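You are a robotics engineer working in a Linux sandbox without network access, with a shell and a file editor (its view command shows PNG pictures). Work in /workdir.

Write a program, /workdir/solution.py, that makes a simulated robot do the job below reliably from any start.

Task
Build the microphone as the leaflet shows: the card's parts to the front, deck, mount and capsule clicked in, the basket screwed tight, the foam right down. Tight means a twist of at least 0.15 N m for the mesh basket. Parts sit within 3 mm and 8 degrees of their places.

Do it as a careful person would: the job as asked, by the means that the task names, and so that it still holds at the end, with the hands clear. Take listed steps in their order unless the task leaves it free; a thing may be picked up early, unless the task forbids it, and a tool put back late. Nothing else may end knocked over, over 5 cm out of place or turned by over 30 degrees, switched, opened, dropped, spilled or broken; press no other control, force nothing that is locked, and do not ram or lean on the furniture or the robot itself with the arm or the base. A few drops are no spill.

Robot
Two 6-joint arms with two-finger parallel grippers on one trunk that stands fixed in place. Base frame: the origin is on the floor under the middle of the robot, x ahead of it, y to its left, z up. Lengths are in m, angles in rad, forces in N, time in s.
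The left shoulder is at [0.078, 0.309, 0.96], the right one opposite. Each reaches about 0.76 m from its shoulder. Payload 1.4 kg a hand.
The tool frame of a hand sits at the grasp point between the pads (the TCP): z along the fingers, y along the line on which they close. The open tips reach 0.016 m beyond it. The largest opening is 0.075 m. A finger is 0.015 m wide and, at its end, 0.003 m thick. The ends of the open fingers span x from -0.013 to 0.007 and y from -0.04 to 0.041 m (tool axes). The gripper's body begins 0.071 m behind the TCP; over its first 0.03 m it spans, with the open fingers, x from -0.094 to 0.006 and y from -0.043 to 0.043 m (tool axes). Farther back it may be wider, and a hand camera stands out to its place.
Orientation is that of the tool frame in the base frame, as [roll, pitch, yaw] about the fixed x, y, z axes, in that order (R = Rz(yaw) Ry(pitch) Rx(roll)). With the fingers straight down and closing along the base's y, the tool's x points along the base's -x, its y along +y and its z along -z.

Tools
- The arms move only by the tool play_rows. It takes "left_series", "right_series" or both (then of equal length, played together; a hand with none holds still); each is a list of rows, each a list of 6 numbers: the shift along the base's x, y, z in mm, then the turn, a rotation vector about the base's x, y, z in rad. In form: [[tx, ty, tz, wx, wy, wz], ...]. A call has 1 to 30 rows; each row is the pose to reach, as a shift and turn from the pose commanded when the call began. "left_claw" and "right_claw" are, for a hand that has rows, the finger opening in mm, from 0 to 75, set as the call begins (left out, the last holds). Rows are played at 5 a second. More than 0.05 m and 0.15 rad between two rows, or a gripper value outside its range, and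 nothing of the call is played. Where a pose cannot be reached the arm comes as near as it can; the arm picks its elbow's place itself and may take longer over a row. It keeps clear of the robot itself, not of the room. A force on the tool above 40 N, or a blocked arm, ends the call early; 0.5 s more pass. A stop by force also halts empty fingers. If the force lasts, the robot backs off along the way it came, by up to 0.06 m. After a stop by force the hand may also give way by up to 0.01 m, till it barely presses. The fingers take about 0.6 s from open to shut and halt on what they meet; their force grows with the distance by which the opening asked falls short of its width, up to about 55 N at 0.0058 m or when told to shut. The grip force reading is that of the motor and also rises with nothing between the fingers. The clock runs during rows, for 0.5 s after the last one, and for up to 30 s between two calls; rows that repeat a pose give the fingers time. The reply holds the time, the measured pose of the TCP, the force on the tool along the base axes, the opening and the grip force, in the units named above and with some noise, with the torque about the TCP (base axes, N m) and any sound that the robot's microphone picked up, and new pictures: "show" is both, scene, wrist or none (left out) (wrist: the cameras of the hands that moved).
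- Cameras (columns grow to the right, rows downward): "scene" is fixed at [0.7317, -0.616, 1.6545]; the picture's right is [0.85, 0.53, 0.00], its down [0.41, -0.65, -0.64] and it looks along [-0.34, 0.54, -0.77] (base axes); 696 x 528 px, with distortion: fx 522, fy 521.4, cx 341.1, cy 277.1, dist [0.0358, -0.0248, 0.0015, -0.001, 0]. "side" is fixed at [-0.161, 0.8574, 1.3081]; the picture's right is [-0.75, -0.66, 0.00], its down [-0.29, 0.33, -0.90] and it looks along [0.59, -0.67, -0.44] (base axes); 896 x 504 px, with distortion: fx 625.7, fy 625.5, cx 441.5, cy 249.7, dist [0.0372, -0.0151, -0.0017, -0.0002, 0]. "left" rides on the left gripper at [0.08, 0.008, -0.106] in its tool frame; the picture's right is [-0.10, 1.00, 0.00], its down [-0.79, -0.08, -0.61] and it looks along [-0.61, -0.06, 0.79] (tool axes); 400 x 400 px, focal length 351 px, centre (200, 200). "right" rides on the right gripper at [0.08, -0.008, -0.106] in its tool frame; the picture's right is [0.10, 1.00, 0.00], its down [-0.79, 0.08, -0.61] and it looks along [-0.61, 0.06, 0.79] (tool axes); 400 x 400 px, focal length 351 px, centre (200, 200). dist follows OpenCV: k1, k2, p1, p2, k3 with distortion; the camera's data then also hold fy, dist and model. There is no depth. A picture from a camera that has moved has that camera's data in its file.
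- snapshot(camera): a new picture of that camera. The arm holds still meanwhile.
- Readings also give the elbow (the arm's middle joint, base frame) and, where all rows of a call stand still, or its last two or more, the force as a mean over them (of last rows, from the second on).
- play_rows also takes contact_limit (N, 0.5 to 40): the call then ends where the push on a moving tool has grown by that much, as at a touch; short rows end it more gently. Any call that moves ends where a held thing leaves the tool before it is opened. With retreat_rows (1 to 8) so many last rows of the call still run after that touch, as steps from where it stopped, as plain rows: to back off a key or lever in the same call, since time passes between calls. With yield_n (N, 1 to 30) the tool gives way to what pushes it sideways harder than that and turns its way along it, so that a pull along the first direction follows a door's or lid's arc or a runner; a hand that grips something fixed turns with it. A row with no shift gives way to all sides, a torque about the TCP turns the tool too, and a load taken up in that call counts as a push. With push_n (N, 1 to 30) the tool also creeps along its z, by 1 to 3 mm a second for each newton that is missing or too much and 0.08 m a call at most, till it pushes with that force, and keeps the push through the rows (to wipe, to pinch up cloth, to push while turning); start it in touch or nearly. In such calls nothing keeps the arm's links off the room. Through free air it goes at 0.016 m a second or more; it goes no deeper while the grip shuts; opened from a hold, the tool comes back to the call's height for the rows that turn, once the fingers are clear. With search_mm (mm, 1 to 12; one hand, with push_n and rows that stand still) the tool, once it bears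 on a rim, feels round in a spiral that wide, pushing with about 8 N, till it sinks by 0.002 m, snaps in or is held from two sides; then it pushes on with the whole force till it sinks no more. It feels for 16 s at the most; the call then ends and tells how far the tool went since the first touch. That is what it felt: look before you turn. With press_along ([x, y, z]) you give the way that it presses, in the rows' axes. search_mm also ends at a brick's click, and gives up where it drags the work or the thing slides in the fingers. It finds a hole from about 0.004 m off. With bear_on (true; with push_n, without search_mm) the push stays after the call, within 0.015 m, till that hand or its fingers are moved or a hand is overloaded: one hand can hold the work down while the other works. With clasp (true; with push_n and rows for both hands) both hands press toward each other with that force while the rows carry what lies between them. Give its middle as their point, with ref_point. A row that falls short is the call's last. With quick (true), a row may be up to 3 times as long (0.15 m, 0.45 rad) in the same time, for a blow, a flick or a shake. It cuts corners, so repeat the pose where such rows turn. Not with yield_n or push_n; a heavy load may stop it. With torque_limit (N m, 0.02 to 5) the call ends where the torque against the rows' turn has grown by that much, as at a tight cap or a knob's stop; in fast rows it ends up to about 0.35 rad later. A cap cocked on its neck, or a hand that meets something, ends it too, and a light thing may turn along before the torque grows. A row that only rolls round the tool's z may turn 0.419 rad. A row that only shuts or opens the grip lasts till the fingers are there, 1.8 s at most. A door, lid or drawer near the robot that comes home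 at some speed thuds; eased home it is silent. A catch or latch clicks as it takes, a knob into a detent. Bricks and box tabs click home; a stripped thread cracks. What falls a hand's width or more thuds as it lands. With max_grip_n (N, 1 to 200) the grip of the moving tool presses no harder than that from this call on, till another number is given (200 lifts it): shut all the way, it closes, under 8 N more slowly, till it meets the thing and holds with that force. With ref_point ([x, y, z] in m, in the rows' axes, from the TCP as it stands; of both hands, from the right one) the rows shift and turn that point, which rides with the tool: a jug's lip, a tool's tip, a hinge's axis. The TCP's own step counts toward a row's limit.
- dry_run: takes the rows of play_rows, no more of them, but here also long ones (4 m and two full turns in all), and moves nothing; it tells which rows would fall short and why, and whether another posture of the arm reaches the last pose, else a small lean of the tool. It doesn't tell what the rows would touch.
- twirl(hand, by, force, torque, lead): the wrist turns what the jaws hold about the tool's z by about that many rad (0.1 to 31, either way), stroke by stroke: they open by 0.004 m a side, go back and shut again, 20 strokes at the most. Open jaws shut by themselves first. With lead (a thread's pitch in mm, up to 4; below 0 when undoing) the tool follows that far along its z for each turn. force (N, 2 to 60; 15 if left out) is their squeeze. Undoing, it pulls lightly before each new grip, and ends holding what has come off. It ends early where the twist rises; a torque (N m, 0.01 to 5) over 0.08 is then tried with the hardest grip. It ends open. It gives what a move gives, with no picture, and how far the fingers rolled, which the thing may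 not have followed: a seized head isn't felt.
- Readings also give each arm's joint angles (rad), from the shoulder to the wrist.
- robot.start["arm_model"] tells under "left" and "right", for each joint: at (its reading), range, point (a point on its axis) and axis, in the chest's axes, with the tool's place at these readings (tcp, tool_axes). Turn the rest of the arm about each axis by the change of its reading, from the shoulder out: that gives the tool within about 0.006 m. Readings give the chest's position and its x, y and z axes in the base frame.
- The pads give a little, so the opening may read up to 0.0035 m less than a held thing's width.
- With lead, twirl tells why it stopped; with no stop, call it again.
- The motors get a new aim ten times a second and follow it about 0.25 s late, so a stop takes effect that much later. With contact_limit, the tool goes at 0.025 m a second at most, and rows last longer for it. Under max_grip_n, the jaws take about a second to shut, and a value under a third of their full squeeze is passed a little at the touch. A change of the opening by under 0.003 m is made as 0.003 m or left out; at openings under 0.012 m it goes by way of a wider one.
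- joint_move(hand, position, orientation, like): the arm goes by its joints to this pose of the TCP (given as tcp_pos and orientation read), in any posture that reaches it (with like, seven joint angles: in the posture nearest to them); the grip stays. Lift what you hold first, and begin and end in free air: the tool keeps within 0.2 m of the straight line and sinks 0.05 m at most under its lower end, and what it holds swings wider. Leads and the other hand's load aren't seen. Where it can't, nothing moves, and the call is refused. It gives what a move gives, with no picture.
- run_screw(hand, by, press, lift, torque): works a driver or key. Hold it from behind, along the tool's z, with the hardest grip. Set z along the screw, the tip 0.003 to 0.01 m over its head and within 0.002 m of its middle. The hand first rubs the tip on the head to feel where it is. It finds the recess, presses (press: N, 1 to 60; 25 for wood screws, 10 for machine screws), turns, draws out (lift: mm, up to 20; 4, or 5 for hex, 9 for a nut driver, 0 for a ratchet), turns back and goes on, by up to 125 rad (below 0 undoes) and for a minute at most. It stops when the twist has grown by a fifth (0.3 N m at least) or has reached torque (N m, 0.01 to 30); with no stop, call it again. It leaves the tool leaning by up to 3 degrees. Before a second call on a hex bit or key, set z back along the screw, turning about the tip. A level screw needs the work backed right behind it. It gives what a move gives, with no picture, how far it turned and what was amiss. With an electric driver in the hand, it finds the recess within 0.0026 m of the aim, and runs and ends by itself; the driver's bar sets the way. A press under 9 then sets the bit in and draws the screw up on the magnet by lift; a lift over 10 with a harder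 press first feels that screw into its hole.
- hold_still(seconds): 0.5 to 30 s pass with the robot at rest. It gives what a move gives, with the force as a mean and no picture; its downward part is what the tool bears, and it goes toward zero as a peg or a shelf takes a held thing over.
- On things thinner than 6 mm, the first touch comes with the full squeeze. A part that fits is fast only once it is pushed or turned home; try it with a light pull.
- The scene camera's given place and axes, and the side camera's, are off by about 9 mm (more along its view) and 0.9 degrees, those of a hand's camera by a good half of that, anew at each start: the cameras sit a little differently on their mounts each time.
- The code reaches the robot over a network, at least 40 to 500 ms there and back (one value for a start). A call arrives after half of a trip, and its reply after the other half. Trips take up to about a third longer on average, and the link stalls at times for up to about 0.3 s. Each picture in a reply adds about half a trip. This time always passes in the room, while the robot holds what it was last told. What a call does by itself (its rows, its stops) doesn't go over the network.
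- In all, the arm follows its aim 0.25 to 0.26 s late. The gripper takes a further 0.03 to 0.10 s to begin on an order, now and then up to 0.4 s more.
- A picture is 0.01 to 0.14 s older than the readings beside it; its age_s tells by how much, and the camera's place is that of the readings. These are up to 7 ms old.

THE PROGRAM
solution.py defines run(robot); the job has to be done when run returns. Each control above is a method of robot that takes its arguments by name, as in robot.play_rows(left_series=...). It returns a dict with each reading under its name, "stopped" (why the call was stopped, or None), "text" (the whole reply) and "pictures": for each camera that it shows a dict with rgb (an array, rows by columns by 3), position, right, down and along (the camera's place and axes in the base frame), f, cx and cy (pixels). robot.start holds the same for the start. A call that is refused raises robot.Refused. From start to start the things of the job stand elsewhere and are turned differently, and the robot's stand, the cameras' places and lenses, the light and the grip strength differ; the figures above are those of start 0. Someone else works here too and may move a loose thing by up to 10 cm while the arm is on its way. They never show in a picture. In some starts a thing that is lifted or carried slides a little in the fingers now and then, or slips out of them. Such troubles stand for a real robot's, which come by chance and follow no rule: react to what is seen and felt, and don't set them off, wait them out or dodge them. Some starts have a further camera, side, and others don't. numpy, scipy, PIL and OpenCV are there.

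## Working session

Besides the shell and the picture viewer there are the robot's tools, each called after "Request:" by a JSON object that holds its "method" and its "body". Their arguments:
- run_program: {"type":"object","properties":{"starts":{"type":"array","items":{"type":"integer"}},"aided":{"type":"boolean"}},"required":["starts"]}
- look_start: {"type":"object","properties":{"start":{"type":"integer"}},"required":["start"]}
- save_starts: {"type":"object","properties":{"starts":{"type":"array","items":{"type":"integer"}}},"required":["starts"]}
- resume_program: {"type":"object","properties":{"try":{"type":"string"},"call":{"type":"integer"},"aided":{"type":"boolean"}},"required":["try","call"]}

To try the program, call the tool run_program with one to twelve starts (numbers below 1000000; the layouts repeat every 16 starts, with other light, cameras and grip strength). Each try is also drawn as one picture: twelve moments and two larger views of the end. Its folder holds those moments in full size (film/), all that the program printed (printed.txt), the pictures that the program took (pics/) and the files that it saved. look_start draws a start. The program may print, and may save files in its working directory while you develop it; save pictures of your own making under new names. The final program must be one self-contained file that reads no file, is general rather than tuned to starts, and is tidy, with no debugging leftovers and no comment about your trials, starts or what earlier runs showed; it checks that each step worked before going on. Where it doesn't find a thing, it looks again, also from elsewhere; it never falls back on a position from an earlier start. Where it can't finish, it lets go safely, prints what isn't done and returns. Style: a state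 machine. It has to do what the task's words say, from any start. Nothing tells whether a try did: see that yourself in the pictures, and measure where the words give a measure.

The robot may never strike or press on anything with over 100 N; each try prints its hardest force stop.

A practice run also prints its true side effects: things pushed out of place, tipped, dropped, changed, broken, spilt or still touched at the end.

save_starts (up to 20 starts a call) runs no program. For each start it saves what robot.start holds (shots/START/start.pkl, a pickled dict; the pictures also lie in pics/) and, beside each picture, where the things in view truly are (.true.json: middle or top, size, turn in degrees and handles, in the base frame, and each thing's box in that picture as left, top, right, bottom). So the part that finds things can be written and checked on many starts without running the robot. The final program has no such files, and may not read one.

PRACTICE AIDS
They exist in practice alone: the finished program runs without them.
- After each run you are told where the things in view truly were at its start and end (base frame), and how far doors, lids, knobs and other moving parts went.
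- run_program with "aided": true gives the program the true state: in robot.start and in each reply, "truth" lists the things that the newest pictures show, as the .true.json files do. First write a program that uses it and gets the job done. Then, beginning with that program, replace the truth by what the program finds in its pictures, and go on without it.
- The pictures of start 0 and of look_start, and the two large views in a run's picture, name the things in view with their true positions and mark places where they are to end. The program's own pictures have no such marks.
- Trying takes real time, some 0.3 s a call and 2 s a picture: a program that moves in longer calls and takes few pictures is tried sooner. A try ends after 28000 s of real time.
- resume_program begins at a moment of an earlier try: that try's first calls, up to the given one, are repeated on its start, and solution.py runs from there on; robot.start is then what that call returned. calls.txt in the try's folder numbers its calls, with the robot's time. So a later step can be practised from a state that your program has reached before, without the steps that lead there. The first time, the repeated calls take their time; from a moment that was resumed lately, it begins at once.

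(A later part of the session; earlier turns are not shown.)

```bash
cd /workdir && cat src/m9*.py src/ma*.py
```

```text
# ----------------------------------------------------------------------------- choosing holds

LOOKING_OPENING, SPARE_OPENING, RELEASE_OPENING = 0.018, 0.007, 0.008
STANDOFF, LIFT, HOVER = 0.05, 0.04, 0.012
STROKE_STEP, STROKE_OPENING, TAMPING_OPENING = 0.1, 0.014, 0.008


def backed_off(tools, distance):
    """Tool poses drawn away from a part, half upward and half backward."""
    return shifted(tools, unit(Z - tools[..., :3, 2]) * distance)


def lean(tools):
    """How far the fingers point away from straight down."""
    return np.arccos(np.clip(-tools[..., 2, 2], -1, 1))


def facing_for(card):
    """The foot's yaw at which the card goes in with the side toward the robot that a hand can now get at."""
    return np.copysign(np.pi / 2, card.pose[:3, 1] @ (Z - X / 2))


class Transfer(NamedTuple):
    """An arm, a hold on a part, and where the part goes with it: to a goal on the mat, or else home.

    The hold is given for the part after one of its turns. With through it can press the part right in;
    with sliding it does not lift the part.
    """
    cost: float
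    arm: Arm
    hold: np.ndarray
    width: float
    goal: np.ndarray = None
    turn: np.ndarray = np.eye(4)
    through: bool = False
    sliding: bool = False


def cheapest(moves):
    return min((move for move in moves if np.isfinite(move.cost)), key=lambda move: move.cost, default=None)


class Chooser:
    """Finds the arm and the hold for a part's next move; a part in a hand keeps both.

    With daring it uses up so many of the safety margins round the things and at the ends of the joints' ranges.
    With sliding it finds short moves over the mat, for a part that is too heavy to carry so far out.
    """

    def __init__(self, bench, part, daring=0, sliding=False):
        self.bench, self.part, self.blocks, self.sliding = bench, part, bench.blocks([part]), sliding
        self.bystanders = bench.bystanders(part)
        self.holder = bench.holder(part)
        self.arms, self.holds = list(bench.rig.arms.values()), part.holds
        self.least_gap = (-0.003 if self.holder else 0.0008) - 0.0025 * daring
        self.least_room = (0.02 if self.holder else 0.08) / (1 + daring)
        if self.holder:
            self.arms = [self.holder]
            self.holds = Holds(inverse(self.holder.grip)[None], np.array([self.holder.opening]), np.zeros(1))

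    def _rate(self, arm, stages, wanted):
        """What it costs to pass through the stages, each a table of tool poses by hold with the fingers' play."""
        solved = [arm.solve(tools) for tools, _ in stages]
        room = np.min([room for _, room in solved], 0)
        failures = self.bench.failures_near(arm, stages[0][0])
        usable = wanted & (room > self.least_room) & (failures < 3)
        gap, berth = np.full((2, *room.shape), 0.02)
        for (q, _), (_, play) in zip(solved, stages):
            for width in np.unique(self.holds.widths):
                rows = usable & (self.holds.widths == width)
                if rows.any():
                    space = Space(arm, self.blocks, opening=min(width + play, WIDE_OPEN))
                    gap[rows] = np.minimum(gap[rows], space.clearance(q[rows]))
                    rows &= gap > self.least_gap
                    berth[rows] = np.minimum(berth[rows], space.gap(q[rows], self.bystanders))
            usable &= gap > self.least_gap
        cramp = 0.002 / (np.maximum(gap, 0) + 0.002) - 2000 * np.minimum(gap, 0) + 0.01 / np.maximum(berth, 0.001)
        return np.where(usable, 0.12 / np.maximum(room, 0.02) + cramp + 4 * failures, np.inf)

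    def _give(self, arm, tools, force):
        """How far the arm gives under a force along the part's axis, as a share of what the robot puts up with."""
        if not force:
            return np.zeros(tools.shape[:-2])
        return force * compliance(arm.solve(tools)[0], inverse(self.holds.poses)[:, :3, 3]) / MOST_GIVE

    def resting(self, arm, poses, wanted=True):
        """Costs of taking the part up from these poses, or of putting it down there, by pose and hold."""
        tools = poses[:, None] @ self.holds.poses
        stages = [(tools, SPARE_OPENING), (backed_off(tools, 0.012), SPARE_OPENING),
                  (backed_off(tools, 0.028), SPARE_OPENING), (backed_off(tools, STANDOFF), LOOKING_OPENING),
                  (shifted(tools, Z * LIFT * (not self.sliding)), 0)]
        give = self._give(arm, tools, (0.8 if self.sliding else HOISTING) * self.part.weight)
        return self._rate(arm, stages, wanted & (give < 1)) + self.holds.penalties + 0.5 * (1 + tools[..., 2, 2]) + 2 * give ** 2

    def taking(self, arm):
        return np.zeros(1) if self.holder else self.resting(arm, self.part.pose[None])[0]

    def homing(self, arm, turns, wanted=True):
        """Costs of bringing the part to its home, by turn and hold, and which of them can press it right in."""
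        part = self.part
        tools = (part.home() @ turns)[:, None] @ self.holds.poses
        upright = wanted & ((turns[:, None] @ self.holds.poses)[..., 2, 3] > part.shape.centre[2] - 0.014)
        give, costs = self._give(arm, tools, part.click), []
        for rise, allowed in ((0, upright & (lean(tools) < (0.55 if part.click else 0.75))), (part.engaged, upright)):
            low = shifted(tools, Z * rise)
            stages = [(low, 0), (low, RELEASE_OPENING), (backed_off(low, 0.04), RELEASE_OPENING),
                      (shifted(tools, Z * (part.mouths[0] + HOVER)), 0)]
            costs.append(self._rate(arm, stages, allowed) + 1.5 * np.minimum(lean(tools), 0.8) ** 2)
        through = np.isfinite(costs[0])
        return np.where(through, costs[0] + 1.5 * give ** 2, costs[1] + 5), through

    def straight_home(self, turns=None):
        turns, moves = self.part.turns if turns is None else turns, []
        for arm in self.arms:
            taking = self.taking(arm)
            costs, through = self.homing(arm, turns, np.isfinite(taking))
            turn, hold = np.unravel_index((costs + taking).argmin(), costs.shape)
            moves.append(Transfer(costs[turn, hold] + taking[hold], arm, turns[turn] @ self.holds.poses[hold],
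                                  self.holds.widths[hold], None, turns[turn], through[turn, hold]))
        return cheapest(moves)

    def to_one_of(self, poses, costs):
        """The cheapest way to put the part down in one of these poses, which have costs of their own."""
        moves = []
        for arm in self.arms if len(poses) else ():
            taking = self.taking(arm)
            total = self.resting(arm, poses, np.isfinite(taking) & np.isfinite(costs)[:, None]) + taking + costs[:, None]
            goal, hold = np.unravel_index(total.argmin(), total.shape)
            moves.append(Transfer(total[goal, hold], arm, self.holds.poses[hold], self.holds.widths[hold], poses[goal],
                                  sliding=self.sliding))
        return cheapest(moves)

    def room_at(self, poses):
        """How far the part would stay from the things round it, in each of these poses on the mat."""
        raised = np.maximum(transform(poses, self.part.skin), [-1, -1, MAT + 0.004])
        return np.min([block.distance(raised).min(-1) for block in self.blocks if block.top() > MAT + 0.003], 0)

    def spots(self):
        """The part's ways of lying, each at a few places on the mat that are well apart and have room for it."""
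        x, y = grid(np.linspace(-0.06, 0.06, 5), np.linspace(-0.24, 0.24, 25))
        places = frame(transform(self.bench.board, np.c_[x, y, 0 * x]))
        chosen = []
        for attitude in attitudes(self.part, self.part.rests):
            options = places @ attitude
            corners = transform(inverse(self.bench.board) @ options, self.part.skin)
            merit = np.minimum(self.room_at(options), 0.04) - 0.1 * norm(places[:, :2, 3] - (0.35, 0))
            merit[(self.room_at(options) < 0.012) | (np.abs(corners[..., :2]) > MAT_HALF).any((1, 2))] = -np.inf
            for _ in range(8):
                if np.isfinite(merit.max()):
                    chosen.append(options[merit.argmax()])
                    merit[norm(options[:, :3, 3] - chosen[-1][:3, 3]) < 0.05] = -np.inf
        return np.reshape(chosen, (-1, 4, 4))

    def by_way_of_the_mat(self):
        """A move to a pose on the mat from which the part can go straight home, or else to a roomier one."""
        part, poses = self.part, self.spots()
        if not part.round:
            poses = (poses[:, None] @ part.turns).reshape(-1, 4, 4)
        onward = 30 + 10 * norm(poses[:, :2, 3] - (0.35, 0))
        for arm in self.arms if len(poses) else ():
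            homing = self.homing(arm, part.turns)[0].min(0)
            onward = np.minimum(onward, (self.resting(arm, poses, np.isfinite(homing)) + homing).min(1))
        return self.to_one_of(poses, onward + 2.0 * (poses[:, 2, 2] > 0.9) * (part.shape is MOUNT))

    def putting_down(self):
        """A move of the held part to a near place on the mat."""
        poses = (self.spots()[:, None] @ self.part.turns).reshape(-1, 4, 4)
        return self.to_one_of(poses, 5 * norm(poses[:, :3, 3] - self.holder.pose()[:3, 3]))

    def next_move(self):
        return self.straight_home() or self.by_way_of_the_mat()

    def tamping(self):
        """The arm and the tool pose that have the fingertips' front edges on the middle of the part's top."""
        part, options = self.part, []
        azimuth, tilt = grid(ALL_ROUND if part.round else ACROSS_WIDTH, np.radians(np.arange(15, 61, 5)))
        top = part.shape.corners[:, 2].max()
        tools = part.pose @ hold_poses(azimuth, tilt, TIP_HALF * np.cos(tilt), top + TIP_HALF * np.sin(tilt))
        for arm in self.arms:
            q, room = arm.solve(shifted(tools, Z * np.array([0.03, 0, -part.rise()])[:, None, None]))
            gaps = Space(arm, self.blocks, opening=TAMPING_OPENING).clearance(q.reshape(-1, 6)).reshape(room.shape)
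            costs = np.where((room.min(0) > 0.05) & (gaps.min(0) > 0.001), tilt + 0.05 / room.min(0), np.inf)
            options.append((costs.min(), arm, tools[costs.argmin()]))
        cost, arm, tool = min(options, key=lambda option: option[0])
        if np.isinf(cost):
            raise Trouble(f"no hand can push the {part.name}")
        return arm, tool

    def screwing_stroke(self):
        """The arm and the tool poses, relative to the part's place, for the longest clockwise stroke round it."""
        place, best = self.part.pose[:3, 3], (0.5, None, None)
        for arm, tilt in itertools.product(self.arms, np.radians(np.arange(15, 46, 5))):
            azimuths = heading(place - SHOULDER[arm.hand]) + np.arange(12, -13, -1) * STROKE_STEP
            tilts = np.full(len(azimuths), tilt)
            holds = hold_poses(azimuths, tilts, 0.013 * np.tan(tilts - 0.2), 0.027)
            q, room = arm.solve(shifted(holds, place))
            gaps = Space(arm, self.blocks, opening=self.holds.widths[0] + STROKE_OPENING).clearance(q)
            calm = np.abs(np.gradient(q[:, 1:4], axis=0)).max(1) < 0.65 * STROKE_STEP
            runs = itertools.groupby(range(len(q)), (calm & (room > 0.18) & (gaps > 0.01)).__getitem__)
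            run = max((list(run) for usable, run in runs if usable), key=len, default=[])
            if len(run) > 3:
                best = max(best, (len(run) * STROKE_STEP - 1.3 * tilt + 1.2, arm, holds[run]), key=lambda option: option[0])
        return best[1:]

    def _awkwardness(self, poses):
        """How badly the foot would stand in these poses, for the arms' reach and for room."""
        far = norm(poses[..., None, :2, 3] - np.array([SHOULDER[hand][:2] for hand in HANDS]))
        return 25 * far.max(-1) + 10 * far.min(-1) + 25 * np.maximum(0.03 - self.room_at(poses), 0)

    def _rehearse(self, foot_pose):
        """How many parts would have no way home, with the foot in this pose."""
        parts, stuck = self.bench.parts, 0
        poses = [part.pose for part in parts]
        self.part.pose = foot_pose
        for part in parts[1:]:
            move = Chooser(self.bench, part).next_move()
            stuck += 1 if move is None else 0.3 * (move.cost > 30)
            part.pose = part.home()
        for part, pose in zip(parts, poses):
            part.pose = pose
        return stuck

    def building_site(self):
        """The pose of the foot at which the arms work best: near them, and turned to suit the way the card lies."""
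        yaw = facing_for(self.bench.parts[1])
        x, y = grid(np.linspace(-0.035, 0.035, 6), np.linspace(-0.1, 0.1, 15))
        poses = self.bench.board @ frame(np.c_[x, y, 0 * x], about(Z, yaw))
        poses = poses[self.room_at(poses) > 0.009]
        poses = np.vstack([poses, frame(self.part.pose[None, :3, 3], self.bench.board[:3, :3] @ about(Z, yaw))])
        tried = []
        for pose in distinct(poses[np.argsort(self._awkwardness(poses))], self.part.turns, ORIGIN, 0.025, 1, 5):
            tried.append((self._rehearse(pose), pose))
            if not tried[-1][0]:
                break
        return min(tried, key=lambda option: option[0])[1]

    def _poses_round(self, site):
        """Poses of the foot on the mat round a site, with room for it."""
        x, y, yaw = grid((-0.02, 0, 0.02), (-0.03, 0, 0.03), np.radians(np.arange(-120, 121, 15)))
        poses = nudged(site, np.c_[x, y, 0 * x, 0 * x, 0 * x, yaw])
        on_board = np.abs(transform(inverse(self.bench.board), poses[:, :3, 3])[:, 0]) < 0.045
        return poses[(self.room_at(poses) > 0.009) & on_board | (x == 0) & (y == 0)]

    def _poses_by_sliding(self):
        """Poses to which the foot can slide in one short move, with room for it on the way."""
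        x, y, yaw = grid((-0.06, -0.03, 0), (-0.04, 0, 0.04), np.radians(np.arange(-45, 46, 15)))
        ways = nudged(self.part.pose, np.c_[x, y, 0 * x, 0 * x, 0 * x, yaw] * np.array([0.3, 0.65, 1])[:, None, None])
        on_board = transform(inverse(self.bench.board), ways[-1, :, :3, 3])[:, 0] > -0.045
        return ways[-1, (self.room_at(ways).min(0) > 0.009) & on_board | (x == 0) & (y == 0)]

    def toward(self, site):
        """A move of the foot that brings it nearer to a pose; None if it is near enough or no move helps."""
        def remoteness(poses):
            return 40 * norm(poses[..., :2, 3] - site[:2, 3]) + 4 * np.abs(heading((inverse(site) @ poses)[..., :2, 0]))

        poses = self._poses_by_sliding() if self.sliding else self._poses_round(site)
        gains = remoteness(self.part.pose) - remoteness(poses)
        return self.to_one_of(poses, np.where(gains > (1.5 if self.sliding else 0.8), -gains, np.inf))


# ----------------------------------------------------------------------------- handling

SOFT_GRIP = 0.0035
GOOD_MATCH, SURE_MATCH = 0.5, 0.8
PARKED = {hand: frame((0.24, 0.38 * np.sign(SHOULDER[hand][1]), 1.0), tool_axes(0, 0.1)) for hand in HANDS}


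class Lost(Trouble):
    """A part is not where it was thought to be."""

    def __init__(self, part):
        super().__init__(f"the {part.name} is not where it was expected")
        self.part = part


class Hands:
    """Moves the arms about, and picks parts up and puts them down."""

    def __init__(self, bench):
        self.bench, self.rig = bench, bench.rig

    def go(self, arm, q, clear_way=True):
        """Move by a free route; the other arm makes way if it has to."""
        route = self.bench.space(arm).route(arm.joints(), q)
        if route is None and clear_way:
            self.park(self.rig.other(arm))
            route = self.bench.space(arm).route(arm.joints(), q)
        if route is None:
            raise Trouble("there is no free route")
        self.rig.follow(arm, sampled(route, 0.03 if arm.held else 0.04))
        self.check_grip(arm)

    def reach(self, arm, pose):
        self.go(arm, arm.joints_for(pose))

    def park(self, arm):
        q = arm.solve(PARKED[arm.hand])[0]
        if travel(arm.joints(), q) > 0.03:
            self.go(arm, q, clear_way=False)
        if not arm.held and arm.opening < WIDE_OPEN - 0.005:
            self.rig.grip(arm, WIDE_OPEN)

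    def get_ready(self, arm, opening=WIDE_OPEN):
        """Give an empty hand the bench to itself, and set its fingers where there is room to."""
        self.park(self.rig.other(arm))
        if Space(arm, self.bench.blocks(), opening=min(opening, WIDE_OPEN)).clearance(arm.joints()[None])[0] < 0.003:
            self.park(arm)
        if abs(arm.opening - opening) > 0.003:
            self.rig.grip(arm, opening)

    def withdraw(self, arm, distance=0.04):
        """Draw the open fingers away from what lies between them."""
        pose = arm.pose()
        ways = unit([Z - pose[:3, 2], Z - 3 * pose[:3, 2], -pose[:3, 2], Z, Z - X, 0.3 * Z - X])
        for goal in shifted(pose, np.vstack([ways, ways / 2]) * distance):
            if arm.solve(goal)[1] > -0.01:
                self.rig.glide(arm, goal, 0.007)
                return

    def watch(self, arm, point, poses, across):
        """Bring the other hand's camera to see a point from aside and across a direction, clear of this arm at these poses."""
        watcher = self.rig.other(arm)
        q, sight = camera_poses(watcher, point, (0.17, 0.42), (200, 150), 10000)
        eyes = (watcher.pose(q) @ watcher.camera_seat())[:, :3, 3]
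        bodies = [self.bench.body(arm, arm.solve(pose)[0]) for pose in poses]
        other = tuple(np.concatenate(part) for part in zip(*bodies))
        far = norm(eyes - point)
        cost = (8 * far + 30 * np.maximum(far - 0.3, 0) + 2.5 * (unit(sight[:, :2]) @ unit(across[:2])) ** 2
                + 4 * (sight[:, 2] + 0.42) ** 2 + 0.5 * travel(watcher.joints(), q))
        space = Space(watcher, self.bench.blocks(), other)
        for rows in np.array_split(np.argsort(cost), 1 + len(q) // 200):
            gaps = space.clearance(q[rows])
            if np.any(gaps > 0.028):
                self.go(watcher, q[rows[np.where(gaps > 0.028, cost[rows] - 15 * gaps, np.inf).argmin()]], clear_way=False)
                return watcher
        raise Trouble("the other hand finds no place to look from")

    @staticmethod
    def is_gripping(arm):
        return arm.opening > 0.4 * min(arm.width, 0.012)

    def check_grip(self, arm):
        """Make sure that the fingers have not closed on nothing."""
        if arm.held and not self.is_gripping(arm):
            raise Trouble(f"the {arm.held.name} slipped out")

    def opening_for(self, arm, part, tool, width):
        """The widest opening for the fingers that the things round a part allow."""
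        q = arm.solve(backed_off(tool, np.array([[0], [0.015]])))[0]
        spares = np.array([LOOKING_OPENING, 0.014, 0.01, SPARE_OPENING])
        gaps = np.array([Space(arm, self.bench.blocks([part]), opening=min(width + spare, WIDE_OPEN)).clearance(q).min()
                         for spare in spares])
        return width + spares[np.argmax(gaps >= np.minimum(0.3 * spares, gaps[-1] - 0.0003))]

    def sight(self, arm, part, stages=FROM_AFAR):
        """Measure the pose of a part that lies before the hand, also after it has shifted or rolled a little."""
        bench, expected = self.bench, part.pose
        if part.is_guided():
            quality = bench.examine([arm], [part, *bench.beneath(part)], {part: SEATING}, stages)[part].quality
        elif (quality := bench.examine([arm], [part], {part: AT_REST}, stages)[part].quality) < SURE_MATCH and part is not bench.foot:
            x, y, yaw = grid(np.linspace(-0.024, 0.024, 13), np.linspace(-0.024, 0.024, 13), np.linspace(-0.3, 0.3, 5))
            trials = nudged(expected @ frame(part.shape.centre), np.c_[x, y, 0 * x, 0 * x, 0 * x, yaw]) @ frame(-part.shape.centre)
            quality = bench.examine([arm], [part], {part: AT_REST}, stages, trials)[part].quality
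        if quality < GOOD_MATCH:
            raise Lost(part)

    def approach(self, arm, part, tool):
        """Bring the open fingers round a part, getting into line before they come near it. Returns whether they are there."""
        stops, step = np.array([0.036, 0.026, 0.016, 0]), 0.01
        narrow = Space(arm, [], opening=max(arm.opening - 0.016, 0))
        near = narrow.gap(arm.solve(backed_off(tool, stops[1:3, None]))[0], [block.moved(part.pose) for block in part.hull]) < 0
        for stop in stops[np.argmax([*near, True]):]:
            self.rig.glide(arm, backed_off(tool, stop + 0.001 + 0.001 * bool(stop)), step)
            if self.rig.settle(arm, backed_off(tool, stop), Z * 0.01, 0.001 if stop else 0.0008) > (0.006 if stop else 0.004):
                return False
            step = 0.004
        return True

    def take(self, part, move):
        """Grip a part with the hold chosen for a move."""
        arm = move.arm
        self.get_ready(arm, move.width + LOOKING_OPENING)
        part.pose = part.pose @ inverse(move.turn)
        self.reach(arm, backed_off(part.pose @ move.hold, STANDOFF))
        expected = part.middle()
        self.sight(arm, part)
        if norm(part.middle() - expected) > 0.012:
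            raise Lost(part)
        tool = part.pose @ move.hold
        opening = self.opening_for(arm, part, tool, move.width)
        self.rig.grip(arm, opening)
        there = self.approach(arm, part, tool)
        grip = inverse(arm.pose()) @ part.pose
        if there:
            self.rig.grip(arm, 0 if part.squeeze else move.width - SOFT_GRIP, part.squeeze or 200)
        if not there or part.squeeze and abs(arm.opening - move.width + 0.0009) > min(0.004, 0.4 * move.width):
            self.rig.grip(arm, opening)
            self.withdraw(arm)
            raise Lost(part) if there else Trouble(f"the fingers do not get round the {part.name}")
        arm.held, arm.width = part, arm.opening
        arm.grip = shifted(grip, -Y * transform(grip, move.hold[:3, 3])[1])

    def lift(self, arm, height=LIFT):
        arm.burden = 1.1 * arm.held.weight
        self.rig.glide(arm, shifted(arm.pose(), Z * height), 0.006, free=False)
        arm.burden = arm.held.weight
        self.check_grip(arm)

    def find_in_hand(self, arm, arms=None):
        """Measure how the part sits in the hand, also after it has slid. Returns whether it shows there."""
        part, arms, grip = arm.held, arms or [arm], arm.grip
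        if self.bench.examine(arms, [part])[part].quality > 0.65:
            return True
        x, z, turn = grid(np.linspace(-0.016, 0.016, 9), np.linspace(-0.016, 0.016, 9), np.linspace(-0.6, 0.6, 9))
        slides = frame(Z * 0.01) @ frame(np.c_[x, 0 * x, z], about(Y, turn)) @ frame(-Z * 0.01)
        shows = self.bench.examine(arms, [part], trials=arm.pose() @ slides @ grip)[part].quality > 0.4
        arm.grip = arm.grip if shows else grip
        return shows

    def let_go(self, arm, play=RELEASE_OPENING):
        part = arm.held
        self.rig.relax(arm)
        part.pose = arm.pose() @ arm.grip
        self.rig.grip(arm, arm.opening + play + 0.001)
        arm.held = None
        self.withdraw(arm)

    def put(self, arm, pose):
        """Set the held part down."""
        part = arm.held
        self.reach(arm, shifted(pose @ inverse(arm.grip), Z * 0.025))
        if part is not self.bench.foot:
            self.find_in_hand(arm)
        tool = pose @ inverse(arm.grip)
        self.rig.glide(arm, shifted(tool, Z * 0.008), 0.005)
        self.rig.settle(arm, shifted(tool, Z * 0.006), arm.grip[:3, 3], 0.002, 3)
        self.rig.glide(arm, shifted(tool, -Z * 0.003), 0.002, free=False)
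        self.leave(arm, pose)

    def slide(self, arm, pose):
        """Slide the gripped part over the mat. The arm bears its weight meanwhile, but not at the end of the call."""
        start, t = arm.pose(), np.linspace(-0.3, 1.4, 15)
        tools = nudged(start, difference(pose @ inverse(arm.grip), start) * np.clip(t, 0, 1)[:, None])
        borne = np.interp(t, [-0.45, 0, 1, 1.4], [0, 1, 1, 0]) * arm.held.weight
        try:
            self.rig.follow(arm, arm.joints_for(tools), pushing(-borne, tools[:, :3, :3] @ arm.grip[:3, 3]))
        finally:
            self.leave(arm, pose)

    def leave(self, arm, pose):
        """Let go of a part that has been brought to a pose on the mat, and see where it has come to rest."""
        part = arm.held
        self.let_go(arm)
        part.pose = nudged(pose, difference(part.pose, pose) * [1, 1, 0, 0, 0, 1])
        self.sight(arm, part, (25, *FROM_AFAR))

    def lay_down(self, arm):
        """Get rid of the held part at a near place on the mat."""
        move = Chooser(self.bench, arm.held).putting_down()
        if move is None:
            raise Trouble(f"there is no place to put the {arm.held.name}")
        self.put(arm, move.goal)

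    def come_clear(self, arm):
        """After a trouble: see what the hand still holds, and raise it from whatever it is near."""
        if not arm.burden:
            self.rig.relax(arm)
        part, shows = arm.held, True
        if part:
            shows = self.is_gripping(arm) and (part is self.bench.foot or self.find_in_hand(arm))
            part.pose = arm.pose() @ arm.grip
            if not self.is_gripping(arm) or not (shows or part.squeeze):
                arm.held, arm.burden = None, 0.0
                self.bench.lose(part)
        if arm.held and part.is_guided():
            if part.rise() < part.engaged + 0.002:
                self.let_go(arm)
            else:
                self.lift(arm, part.mouths[0] + HOVER - part.rise())
        space = self.bench.space(arm, self.bench.lost)
        exits = [q for q in space.exits(arm.joints()) if space.is_free(arm.joints(), q, 0.01)]
        if exits and arm.pose()[2, 3] < MAT + 0.13:
            self.rig.follow(arm, sampled([arm.joints(), max(exits, key=lambda q: arm.pose(q)[2, 3])], 0.015))
        if arm.held and not shows:
            self.lay_down(arm)
```

```bash
cd /workdir && cat dev/trace.py && cat dev/sum.py && ls dev
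```

```text
import pickle, time, traceback, sys
np.set_printoptions(precision=1, suppress=True, linewidth=190)
EX = []; LOG = []; BASE = [0]; TRUE = {}; JOB = [None]; DRAW = [True]
_out = open('trace.txt', 'w')
class Stop(Exception): pass
def tr(*a): print(BASE[0] + len(LOG), *a, file=_out, flush=True)
NAMES={'foot':'microphone foot','card':'circuit card','tube':'body tube','deck':'capsule deck','mount':'capsule mount','capsule':'microphone capsule','basket':'mesh basket','foam':'foam hood'}
def truth(r):
    t = r.get('truth') or []
    t = t['things'] if isinstance(t, dict) else t
    return {x['name']: x for x in t}
_call = Rig.call
def _logged(self, control, **arguments):
    r = _call(self, control, **arguments)
    LOG.append(dict(name=control, args=arguments, reply=r))
    if r['stopped']: tr('STOP', r['stopped'])
    if 'out of reach' in r['text']: tr('OUT', r['text'][r['text'].find('out of reach'):][:160].split('\n')[0])
    if 'leant' in r['text']: tr('LEANT', re.findall('.*leant.*', r['text']))
    if r.get('heard'): tr('HEARD', r['heard'])
    for n, t in truth(r).items():
        if n in TRUE and norm(np.array(t['centre']) - TRUE[n]['centre']) > .002 and not (JOB[0] and JOB[0].to_do and NAMES[JOB[0].part.name] == n and (JOB[0].bench.holder(JOB[0].part) or JOB[0].part.is_guided())):
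            tr('MOVED', n, (np.array(t['centre']) - TRUE[n]['centre']) * 1e3)
        TRUE[n] = t
    return r
Rig.call = _logged
def true_rel(rig, part):
    T = truth(rig.reply); n = NAMES[part.name]
    if n not in T or NAMES['foot'] not in TRUE: return ''
    a, b = T[n], TRUE[NAMES['foot']]
    return f"TRUE xy{(np.array(a['centre']) - b['centre'])[:2] * 1e3} z{a['foot_top_z'][0] * 1e3 - 769:.0f} yaw{wrapped(a['yaw'] - b['yaw'], 360):.0f} tilt{a['tilt']:.0f}"
_Fit = Fit.__init__; LAST = [None]
def _fit(self, sights, *a): self.sights = sights; _Fit(self, sights, *a)
_apply = Fit.apply
def _applied(self): _apply(self); LAST[0] = self, self.sights
Fit.apply = _applied
Fit.__init__ = _fit
def draw_last(name):
    fit, sights = LAST[0]; ims = []
    for view, _, _ in sights:
        im = cv2.resize((255 * (view.rgb[..., ::-1] / 255.) ** .7).astype(np.uint8), None, fx=2, fy=2, interpolation=cv2.INTER_CUBIC)
        for t in fit.traces:
            if t.view is view:
                loc = transform(inverse(view.camera.pose()) @ t.thing.pose(), t.points); ok = t.support(loc, 1.).max(1) > .12
                for p, o in zip(view.project(loc), ok): cv2.circle(im, tuple(np.round(((p + .5) * 2 - .5) * 4).astype(int).tolist()), 3, (0, 255, 0) if o else (255, 0, 255), -1, cv2.LINE_AA, 2)
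        ims.append(cv2.rotate(im[:640], cv2.ROTATE_180))
    cv2.imwrite(name, np.hstack(ims), [1, 90])
_examine = Bench.examine
def _drawn(self, arms, parts, spreads=None, stages=FROM_AFAR, trials=()):
    p = parts[0]; arm = self.holder(p); before = arm.grip if arm else p.pose
    r = _examine(self, arms, parts, spreads, stages, trials)
    if DRAW[0]: draw_last(f'ex{BASE[0] + len(LOG):04d}.jpg')
    SH = {id(q.shape): q.name for q in self.parts}; SH.update({id(FINGERS[1]): 'f+', id(FINGERS[-1]): 'f-', id(BOARD): 'BOARD', id(RACK): 'RACK', id(HOLDER): 'HOLDER', id(LEAFLET): 'LEAFLET'})
    EX.append(dict(call=BASE[0] + len(LOG), part=p.name, held=bool(arm), q={k.name: tuple(v) for k, v in r.items()}, true=truth(self.rig.reply), views=[dict(hand=v.stance.arm.hand, camera=v.camera.pose(), tint=self.tint[v.stance.arm.hand],
        matched=[(SH[id(t.shape)], t.pose()) for t in m], hiding=[(SH[id(t.shape)], t.pose()) for t in h]) for v, m, h in LAST[0][1]]))
    d = difference(arm.grip if arm else p.pose, before) * [1e3, 1e3, 1e3, 57.3, 57.3, 57.3]; s = ''
    if p.base and p.base in self.built:
        pose = arm.pose() @ arm.grip if arm else p.pose; L = inverse(p.home()) @ p.likest(pose, p.home())
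        if norm(L[:2, 3]) < .02: s = f'off{L[:3, 3] * 1e3}{rotation_vector(L[:3, :3]) * 57.3} ' + true_rel(self.rig, p)
    tr('  ex', 'T' * bool(len(trials)), p.name, ' '.join(f'{a * 100:.0f}/{c * 100:.0f}/{n}' for a, n, c in r.values()), f'd{d}', s)
    return r
Bench.examine = _drawn
def wrap(cls, name, show):
    f = getattr(cls, name)
    def g(self, *a, **k):
        r = f(self, *a, **k); s = show(self, r, *a, **k)
        if s: tr(s)
        return r
    setattr(cls, name, g)
def _found(self, r, part, *a):
    t = TRUE.get(NAMES[part.name]); c = transform(r.pose, part.shape.centre)
    return f'  find {part.name} agr{r.agreement:.2f} odds{r.odds / max(r.size, 1):.2f} n{r.size:.0f} at{c * 1e3} up{r.pose[:3, 2] * 10}' + (f" err{(c - t['centre']) * 1e3}" if t else '')
wrap(Finder, 'find', _found)
wrap(Finder, 'find_leaflet', lambda s, r, b: f'  leaflet {r.agreement:.2f} {r.pose[:3, 3] * 1e3}')
wrap(Evidence, 'darkness', lambda s, r, m, p: f'  marks {r}' if len(r) == 2 else '')
wrap(Ends, 'evidence', lambda s, r, *a: f'  ends {r:.2f}' if r < 0.5 and r else '')
wrap(Bench, 'calibrate', lambda s, r, v: f'  calibrate {r[1]:.2f} {s.board[:3, 3] * 1e3}')
wrap(Fitter, 'press', lambda s, r, arm, f: f'    press {f:.0f} h{s.height(arm) * 1e3 if arm.held else 0:.1f}')
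wrap(Fitter, 'sink', lambda s, r, arm, f: f'    sink {f * 1e3:.0f} h{s.height(arm) * 1e3:.1f}')
wrap(Fitter, 'lower', lambda s, r, arm, f: f'    lower {f * 1e3:.0f} h{s.height(arm) * 1e3:.1f}')
SEEN = [3]
def _stroked(s, r, arm, length):
    tw = s.shortfalls[SEEN[0]:]; SEEN[0] = len(s.shortfalls); T = truth(s.rig.reply); d = T.get('capsule deck')
    return f'    stroke {s.turned:.1f} {r} ' + ' '.join(f'{t * 1e3:.0f}' for t in tw) + (f" deck{wrapped(d['yaw'] - TRUE['microphone foot']['yaw'], 180):.0f}" if d else '')
wrap(Screwer, 'stroke', _stroked)
wrap(Hands, 'take', lambda s, r, part, m: f'  taken w{m.arm.opening * 1e3:.1f}/{m.width * 1e3:.1f} dev{difference(inverse(m.arm.grip), m.hold)[:3] * 1e3}')
wrap(Job, 'after', lambda s, r, st, t: f'TROUBLE {t}')
def _chosen(s, r):
    m = s.move
    if r is State.TAKE: return f'  move {m.arm.hand} cost{m.cost:.1f} w{m.width * 1e3:.0f} lean{np.degrees(lean(m.hold)):.0f} through={m.through}{' SLIDING' * m.sliding} goal={None if m.goal is None else (m.goal[:3, 3] * 1e3, m.goal[:3, 2] * 10)}'
wrap(Job, 'choose', _chosen); wrap(Job, 'place_foot', _chosen)
def snapshot_of(job, state):
    b = job.bench; P = b.parts; ix = lambda L: [P.index(p) for p in L]
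    plain = lambda o, skip: {k: v for k, v in o.__dict__.items() if k not in skip}
    return dict(calls=BASE[0] + len(LOG), state=state, tint=b.tint, board=b.board, leaflet=b.leaflet, furniture=[(x.pose, x.half, x.round) for x in b.furniture], poses=[p.pose for p in P],
                pen=[p.holds.penalties for p in P], built=ix(b.built), lost=ix(b.lost), to_do=ix(job.to_do), sounds=job.rig.sounds, job=plain(job, ('robot', 'rig', 'bench', 'hands', 'scout', 'fitter', 'screwer', 'to_do', 'move', 'arms') + STATES),
                move=job.move and tuple(job.move._replace(arm=job.move.arm.hand)), true=TRUE, failures=b.failures,
                arms={h: dict(plain(a, ('errors', 'held')), E=a.errors.__dict__, H=P.index(a.held) if a.held else None) for h, a in job.rig.arms.items()})
STATES = tuple(s.value for s in State)
def restore(job, s):
    b = job.bench; P = b.parts; A = job.rig.arms; BASE[0] = s['calls']; TRUE.update(s['true']); b.failures = s.get('failures', [])
    b.tint, b.board, b.leaflet = s['tint'], s['board'], s['leaflet']; b.furniture = [Block(*x) for x in s['furniture']]
    b.built, b.lost, job.to_do = ([P[i] for i in s[k]] for k in ('built', 'lost', 'to_do')); job.rig.sounds = s['sounds']; job.__dict__.update(s['job'])
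    for p, T, pen in zip(P, s['poses'], s['pen']):
        p.pose = T
        if len(pen) == len(p.holds.penalties): p.holds.penalties[:] = pen
    job.move = s['move'] and Transfer(*s['move'])._replace(arm=A[s['move'][1]])
    for h, a in A.items():
        d = dict(s['arms'][h]); a.errors.__dict__.update(d.pop('E')); k = d.pop('H'); a.held = None if k is None else P[k]; a.__dict__.update(d)
    return State(s['state'])
def _state(name):
    f = getattr(Job, name)
    def g(self):
        tr(name.upper(), self.part.name if self.to_do else '', f"t{self.rig.reply['clock']:.0f}")
        if DRAW[0] and name not in ('next_part', 'survey'): pickle.dump(snapshot_of(self, name), open(f'c{BASE[0] + len(LOG):04d}_{name}.state', 'wb'))
        return f(self)
    setattr(Job, name, g)
for _n in STATES: _state(_n)
_arm_init = Arm.__init__
def _init(self, hand, reply):
    _arm_init(self, hand, reply if hand in (reply.get('pictures') or {}) else dict(reply, pictures={hand: dict(position=ORIGIN, right=X, down=Y, along=Z)}))
Arm.__init__ = _init
def run(robot):
    job = JOB[0] = Job(robot); TRUE.update(truth(robot.start))
    try:
        job.run(*([restore(job, STATE)] if STATE else []))
    except Stop:
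        pass
    except Exception:
        tr(traceback.format_exc()); print('CRASH', traceback.format_exc()[-150:])
    finally:
        pickle.dump(EX, open('ex.pkl', 'wb'))
        if DRAW[0]: pickle.dump(dict(start=robot.start, log=LOG, base=BASE[0]), open('log.pkl', 'wb'))
"""usage: sum.py RUN...: one condensed paragraph per try"""
import sys,re,glob
for pat in sys.argv[1:]:
  for f in sorted(glob.glob(f'/workdir/runs/{pat}*/trace.txt')):
    out=[];last=None;cur=None
    for l in open(f):
        w=l.split()
        if len(w)<2 or not w[0].isdigit(): out.append(l.strip()[:150]);continue
        n,k=w[0],w[1]
        if k=='CHOOSE' and w[2]!=cur: cur=w[2];out.append(f'\n  {n} {cur}:')
        elif k=='move': out.append(f"{w[2][0]}{w[5][4:]}w{w[4][1:]}{'>mat' if 'goal=(' in l else '' if 'through=True' in l else '*'}")
        elif k=='HEARD': out.append(f"<{n} {' '.join(w[2:])}>")
        elif k in('TROUBLE','STOP','OUT','MOVED'): out.append(f"[{n} {k} {' '.join(w[2:])[:70]}]")
        elif k=='stroke': out.append(f'TIGHT({w[2]}: '+' '.join(w[-6:])+')' if w[3]=='True' else 's')
        elif k=='press' and int(w[2])>10: out.append(f'p{w[2]}')
        elif k=='sink' and float(w[3][1:])>float(w[2])+3.6: out.append(f'rim({n})')
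        elif k in('PUSH_HOME','GIVE_UP'): out.append(k.lower())
        elif k=='find' and cur: out.append(f"find({w[2]} {w[3]} {l[l.find('err'):].strip()})")
        elif k=='find' and (float(w[3][3:])<.62): out.append(f"find({w[2]} {w[3]} {l[l.find('err'):].strip()})")
        elif k=='ex' and w[2]=='T' and 'TRUE' in l and cur==w[3] and last=='CHECK': out.append('='+re.sub(r' +',' ',l[l.find('TRUE')+5:].strip()))
        if k.isupper() and k not in('HEARD','MOVED','STOP','OUT'): last=k
    print(f.split('/')[-2],n,' '.join(out))
aid.py
armview.py
bands.py
bands2.py
base0.py
bends.py
bias.py
body.py
body2.py
cal.pkl
cal0.py
calls.py
colours.py
dims.json
dims.py
e1.py
e10.py
e11.py
e2.py
e20.py
e3.py
e4.py
e5.py
e6.py
e7.py
e8.py
e9.py
ends.py
ends2.py
fake.py
findall.py
fing.py
fric.py
gaps.py
give.py
give2.py
kin0.py
leaf.py
lines.py
log.py
mem.py
mkcache.py
mkcache2.py
mkex.py
mont.py
off.py
pics.py
reach.py
refind.py
replay.py
show.py
stack.py
sub.py
sum.py
synth.py
t1.py
t10.py
t11.py
t12.py
t13.py
t14.py
t15.py
t16.py
t17.py
t18.py
t19.py
t2.py
t20.py
t21.py
t22.py
t23.py
t24.py
t25.py
t26.py
t27.py
t28.py
t29.py
t3.py
t30.py
t31.py
t32.py
t33.py
t34.py
t4.py
t40.py
t41.py
t42.py
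t5.py
t6.py
t60.py
t61.py
t7.py
t8.py
t9.py
trace.py
track.py
twist.py
x1.py
x2.py
x_arm.py
yaws.py
```

```bash
cd /workdir && cat src/m2*.py && ls shots | tr '\n' ' ' && ls runs | tail -8
```

```text
# ----------------------------------------------------------------------------- the arms

STIFFNESS = np.array([80., 80, 80, 10, 10, 10])
FRICTION_LAG = np.array([[7., 22, 14, 20, 18, 17], [7, 32, 20, 23, 18, 17]]) * 1e-3
JOINT_JERK = np.array([1., 2, 2, 2.5, 2.5, 2.5]) * 1e-3
JOINT_SETS = np.array(list(itertools.product((0., 1.), repeat=6)))[1:]
HAND_MASS_CENTRE = np.array([-0.03, 0, -0.1])
WIDE_OPEN, MOST_ROWS, MOST_GIVE = 0.075, 30, 0.115
HOISTING = 1.28  # what the joints' friction makes of a weight that is being raised

# What the readings leave out: joint offsets, the shoulder's and the camera's seats, and sag.
ARM_ERROR_MEAN = np.r_[np.zeros(10), -0.008, np.zeros(7), 0.028, 0.0, 0.125, 0.15, 0.15]
ARM_ERROR_SPREAD = np.r_[0.02, 0.02, 0.02, 0.045, 0.035, 0.035, [0.006] * 3, 0.006, 0.01, 0.002,
                         0.005, 0.004, 0.008, [0.008] * 3, 0.02, 0.015, 0.05, 0.04, 0.03]


class Trouble(Exception):
    """A step did not work out."""


class Unknown:
    """A Gaussian belief about some numbers, with the best guess in value."""

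    def __init__(self, spread, mean=0.0):
        self.root = np.diag(spread)
        self.mean = np.zeros(len(spread)) + mean
        self.value = self.mean.copy()


def compliance(q, point):
    """How far the TCP gives for each newton of an upright force at a point of the tool."""
    return norm(jacobian(q)[..., :3, :] @ (jacobian(q, point)[..., 2, :] / STIFFNESS)[..., None] @ np.ones(1))


def pushing(forces, lever):
    """Wrenches at the TCP for downward forces that act at the end of a lever from it."""
    down = -Z * np.asarray(forces, float)[..., None]
    return np.concatenate(np.broadcast_arrays(down, np.cross(lever, down)), -1)


def bent_joints(motors, errors):
    """True joint angles for motor angles, given the arm's errors."""
    tool, places, axes = chain(motors)
    levers = transform(tool, HAND_MASS_CENTRE)[..., None, :] - places
    load = (axes * np.cross(levers, -Z)).sum(-1)
    return motors + errors[..., :6] + load * np.insert(errors[..., 18:], 0, 0, -1)


class Arm:
    """One arm: its readings, its last command and the calibration that links them to the room."""

    def __init__(self, hand, reply):
        self.hand = hand
        self.errors = Unknown(ARM_ERROR_SPREAD, ARM_ERROR_MEAN)
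        self.trim = np.eye(4)
        self.lag = FRICTION_LAG
        self.read(reply)
        self.command, self.unsynchronised = self.motors, 0
        picture = reply["pictures"][hand]
        camera = frame(picture["position"], np.array([picture[k] for k in ("right", "down", "along")]).T)
        self.mount = inverse(self.nominal_pose(self.motors)) @ camera
        self.held, self.grip, self.width, self.burden = None, np.eye(4), 0.0, 0.0

    def _read_motors(self, reply):
        q = np.array(reply[self.hand + "_joint angles"])[[0, 1, 3, 4, 5, 6]]
        q = (q - [0, 0, 0, 0, np.pi / 2, 0]) * JOINT_SIGN[self.hand]
        roll, pitch, yaw = reply[self.hand + "_orientation"]
        pose = frame(reply[self.hand + "_tcp_pos"], about(Z, yaw) @ about(Y, pitch) @ about(X, roll))
        weight = np.array([7., 7, 7, 1, 1, 1])
        A = np.vstack([jacobian(q) * weight[:, None], np.eye(6)])
        b = np.r_[difference(pose, self.nominal_pose(q)) * weight, np.zeros(6)]
        return q + np.linalg.lstsq(A, b, rcond=None)[0]

    def read(self, reply):
        self.motors = self._read_motors(reply)
        self.opening = reply[self.hand + "_grip_width"]
        self.force = np.array(reply[self.hand + "_contact_force"])
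        self.torque = np.array(reply[self.hand + "_wrist_torque"])

    def nominal_pose(self, motors):
        return shifted(chain(motors)[0], SHOULDER[self.hand])

    def base(self, errors=None):
        errors = self.errors.value if errors is None else errors
        return shifted(small_motion(errors[..., 6:12]), SHOULDER[self.hand])

    def camera_seat(self, errors=None):
        errors = self.errors.value if errors is None else errors
        return self.mount @ small_motion(errors[..., 12:18])

    def joints(self):
        return bent_joints(self.motors, self.errors.value)

    def pose(self, q=None):
        return self.base() @ chain(self.joints() if q is None else q)[0] @ self.trim

    def motors_for(self, q):
        motors = q - self.errors.value[:6]
        return motors - (bent_joints(motors, self.errors.value) - q)

    def solve(self, poses):
        """True joint angles for tool poses, and how far they stay within the joints' ranges."""
        q = solve_joints(inverse(self.base()) @ poses @ inverse(self.trim))
        motors = q - self.errors.value[:6]
        room = np.minimum(motors - JOINT_LOW, JOINT_HIGH - motors).min(-1)
        return np.nan_to_num(q), np.nan_to_num(room, nan=-1.0)

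    def joints_for(self, poses):
        q, room = self.solve(poses)
        if np.min(room) < -0.03:
            raise Trouble("a pose is out of reach")
        return q


class Rig:
    """Both arms, driven in joint space through the robot's pose rows."""

    def __init__(self, robot):
        self.robot = robot
        self.reply = robot.start
        self.arms = {hand: Arm(hand, robot.start) for hand in HANDS}
        self.sounds = collections.Counter()

    def other(self, arm):
        return next(a for a in self.arms.values() if a is not arm)

    def call(self, control, **arguments):
        self.reply = getattr(self.robot, control)(**arguments)
        for arm in self.arms.values():
            arm.read(self.reply)
        self.sounds.update(re.findall(r"\w+", str(self.reply.get("heard"))))
        return self.reply

    def clips(self):
        """How many clips are fast, going by the sounds of their catching and letting go."""
        return self.sounds["snap"] - self.sounds["pop"]

    def synchronise(self, arm):
        """Make the robot's idea of the commanded pose the same as this program's, from which it slowly drifts."""
        motors = np.clip(arm.motors, JOINT_LOW - 0.04, JOINT_HIGH + 0.04)
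        T = arm.nominal_pose(motors)
        angles = [np.arctan2(T[2, 1], T[2, 2]), -np.arcsin(T[2, 0]), np.arctan2(T[1, 0], T[0, 0])]
        arm.unsynchronised = 0
        with contextlib.suppress(self.robot.Refused):
            self.call("joint_move", hand=arm.hand, position=T[:3, 3].tolist(), orientation=[float(a) for a in angles],
                      like=list(self.reply[arm.hand + "_joint angles"]))
            arm.command = motors

    @staticmethod
    def rows_for(arm, commands):
        """Motor commands, with as many more between them as the robot's limit on a row asks for."""
        rows = [arm.command]
        for command in np.clip(commands, JOINT_LOW - 0.04, JOINT_HIGH + 0.04):
            step = difference(arm.nominal_pose(command), arm.nominal_pose(rows[-1]))
            parts = 1 + int(max(norm(step[:3]) / 0.042, norm(step[3:]) / 0.13))
            rows.extend(np.linspace(rows[-1], command, parts + 1)[1:])
        return np.array(rows[1:])

    def play(self, arm, commands, **options):
        """Play motor commands, one for each row. Returns why the robot stopped early, or None."""
        rows = self.rows_for(arm, commands)
        for batch in np.split(rows, range(MOST_ROWS, len(rows), MOST_ROWS)):
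            series = difference(arm.nominal_pose(batch), arm.nominal_pose(arm.command)) * [1e3, 1e3, 1e3, 1, 1, 1]
            reply = self.call("play_rows", **{arm.hand + "_series": series.tolist()}, **options)
            arm.command = arm.motors if reply["stopped"] else batch[-1]
            arm.unsynchronised += 1
            amiss = re.search("out of reach|leant on something", reply["text"])
            if reply["stopped"] or amiss:
                self.synchronise(arm)
                return reply["stopped"] or amiss[0]
        return None

    def follow(self, arm, path, push=None, free=True, **options):
        """Move along true joint angles, leading each joint by what its friction and its load hold back.

        push is a force and torque on the tool's surroundings, for each row, that is kept up at the end.
        After a free move, what the joints fell short by improves the estimate of their friction.
        With a burden every call ends at rest, since the robot takes a large lead at its end for a blocked arm.
        """
        if arm.unsynchronised > 10 and push is None and not arm.burden:
            self.synchronise(arm)
        path = np.asarray(path)
        steps = np.diff([arm.joints(), *path], axis=0)
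        way = np.sign(steps) * (np.abs(steps).sum(0) > 0.0015)
        motors = arm.motors_for(path)
        wrench = np.r_[Z * arm.burden, ORIGIN] + (0 if push is None else push)
        strained = motors + np.einsum("...ij,...i->...j", jacobian(path), wrench) / STIFFNESS
        commands = strained + np.where(way > 0, arm.lag[0], arm.lag[1]) * way
        commands = [*commands, commands[-1], commands[-1], *[strained[-1]] * (1 + bool(arm.burden))]
        if arm.burden and len(path) > 1 and len(self.rows_for(arm, commands)) > MOST_ROWS:
            for half in np.array_split(path, 2):
                self.follow(arm, half)
            return
        if stopped := self.play(arm, commands, **options):
            raise Trouble(f"a move ended early ({stopped})")
        if free and push is None and not arm.burden:
            short = np.clip((motors[-1] - arm.motors) * way[-1], -0.01, 0.02)
            arm.lag = np.clip(arm.lag + 0.7 * short * [way[-1] > 0, way[-1] < 0], -0.005, 0.055)

    def glide(self, arm, goal, step=0.01, **options):
        """Move the tool to a pose in a straight line."""
        start = arm.pose()
        change = difference(goal, start)
        rows = 2 + int((norm(change[:3]) + 0.1 * norm(change[3:])) / step)
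        t = np.linspace(0, 1, rows + 1)[1:, None]
        self.follow(arm, arm.joints_for(nudged(start, change * (1.5 * t - 0.5 * t ** 3))), **options)

    def settle(self, arm, goal, point=ORIGIN, tolerance=0.0005, tries=8, upright=0.7):
        """Bring a point of the tool to its place by small steps of as few joints as will do. Returns how far off it stays."""
        weight, before, setbacks = np.array([1, 1, upright, 0.03, 0.03, 0.03]), np.inf, 0
        for _ in range(tries):
            error = difference(goal @ frame(point), arm.pose() @ frame(point)) * weight
            J = jacobian(arm.joints(), point) * weight[:, None]
            used = J * JOINT_SETS[:, None]
            steps = np.linalg.solve(np.swapaxes(used, 1, 2) @ used + 1e-5 * np.eye(6), (error @ used)[..., None])[..., 0]
            left = np.hypot(norm(steps @ J.T - error), norm(JOINT_SETS * norm(J.T) * JOINT_JERK))
            setbacks += error[2] < 0.002 and norm(error) > max(0.006, 0.8 * before)
            if norm(error) < max(tolerance, left.min()) or setbacks > 1:
                break
            before = norm(error)
            self.follow(arm, [arm.joints() + steps[left.argmin()]])
        return norm(difference(goal @ frame(point), arm.pose() @ frame(point))[:3])

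    def relax(self, arm):
        """Take the strain out of the joints."""
        arm.burden = 0.0
        self.play(arm, np.linspace(arm.command, arm.motors, 5)[1:])

    def grip(self, arm, opening, force=200, rows=1):
        options = {arm.hand + "_claw": float(np.clip(opening, 0, WIDE_OPEN) * 1e3), "max_grip_n": force}
        return self.play(arm, [arm.command] * rows, **options)

    def photograph(self, *arms):
        """New pictures from these arms' cameras."""
        rows = {arm.hand + "_series": [[0.0] * 6] for arm in arms}
        return self.call("play_rows", show="wrist", **rows)["pictures"]
0 1 10 11 12 13 14 15 2 3 4 5 6 7 8 9 051_start82
051_start83
052_start87
052_start89
052_start92
052_start93
052_start95
052_start97
```

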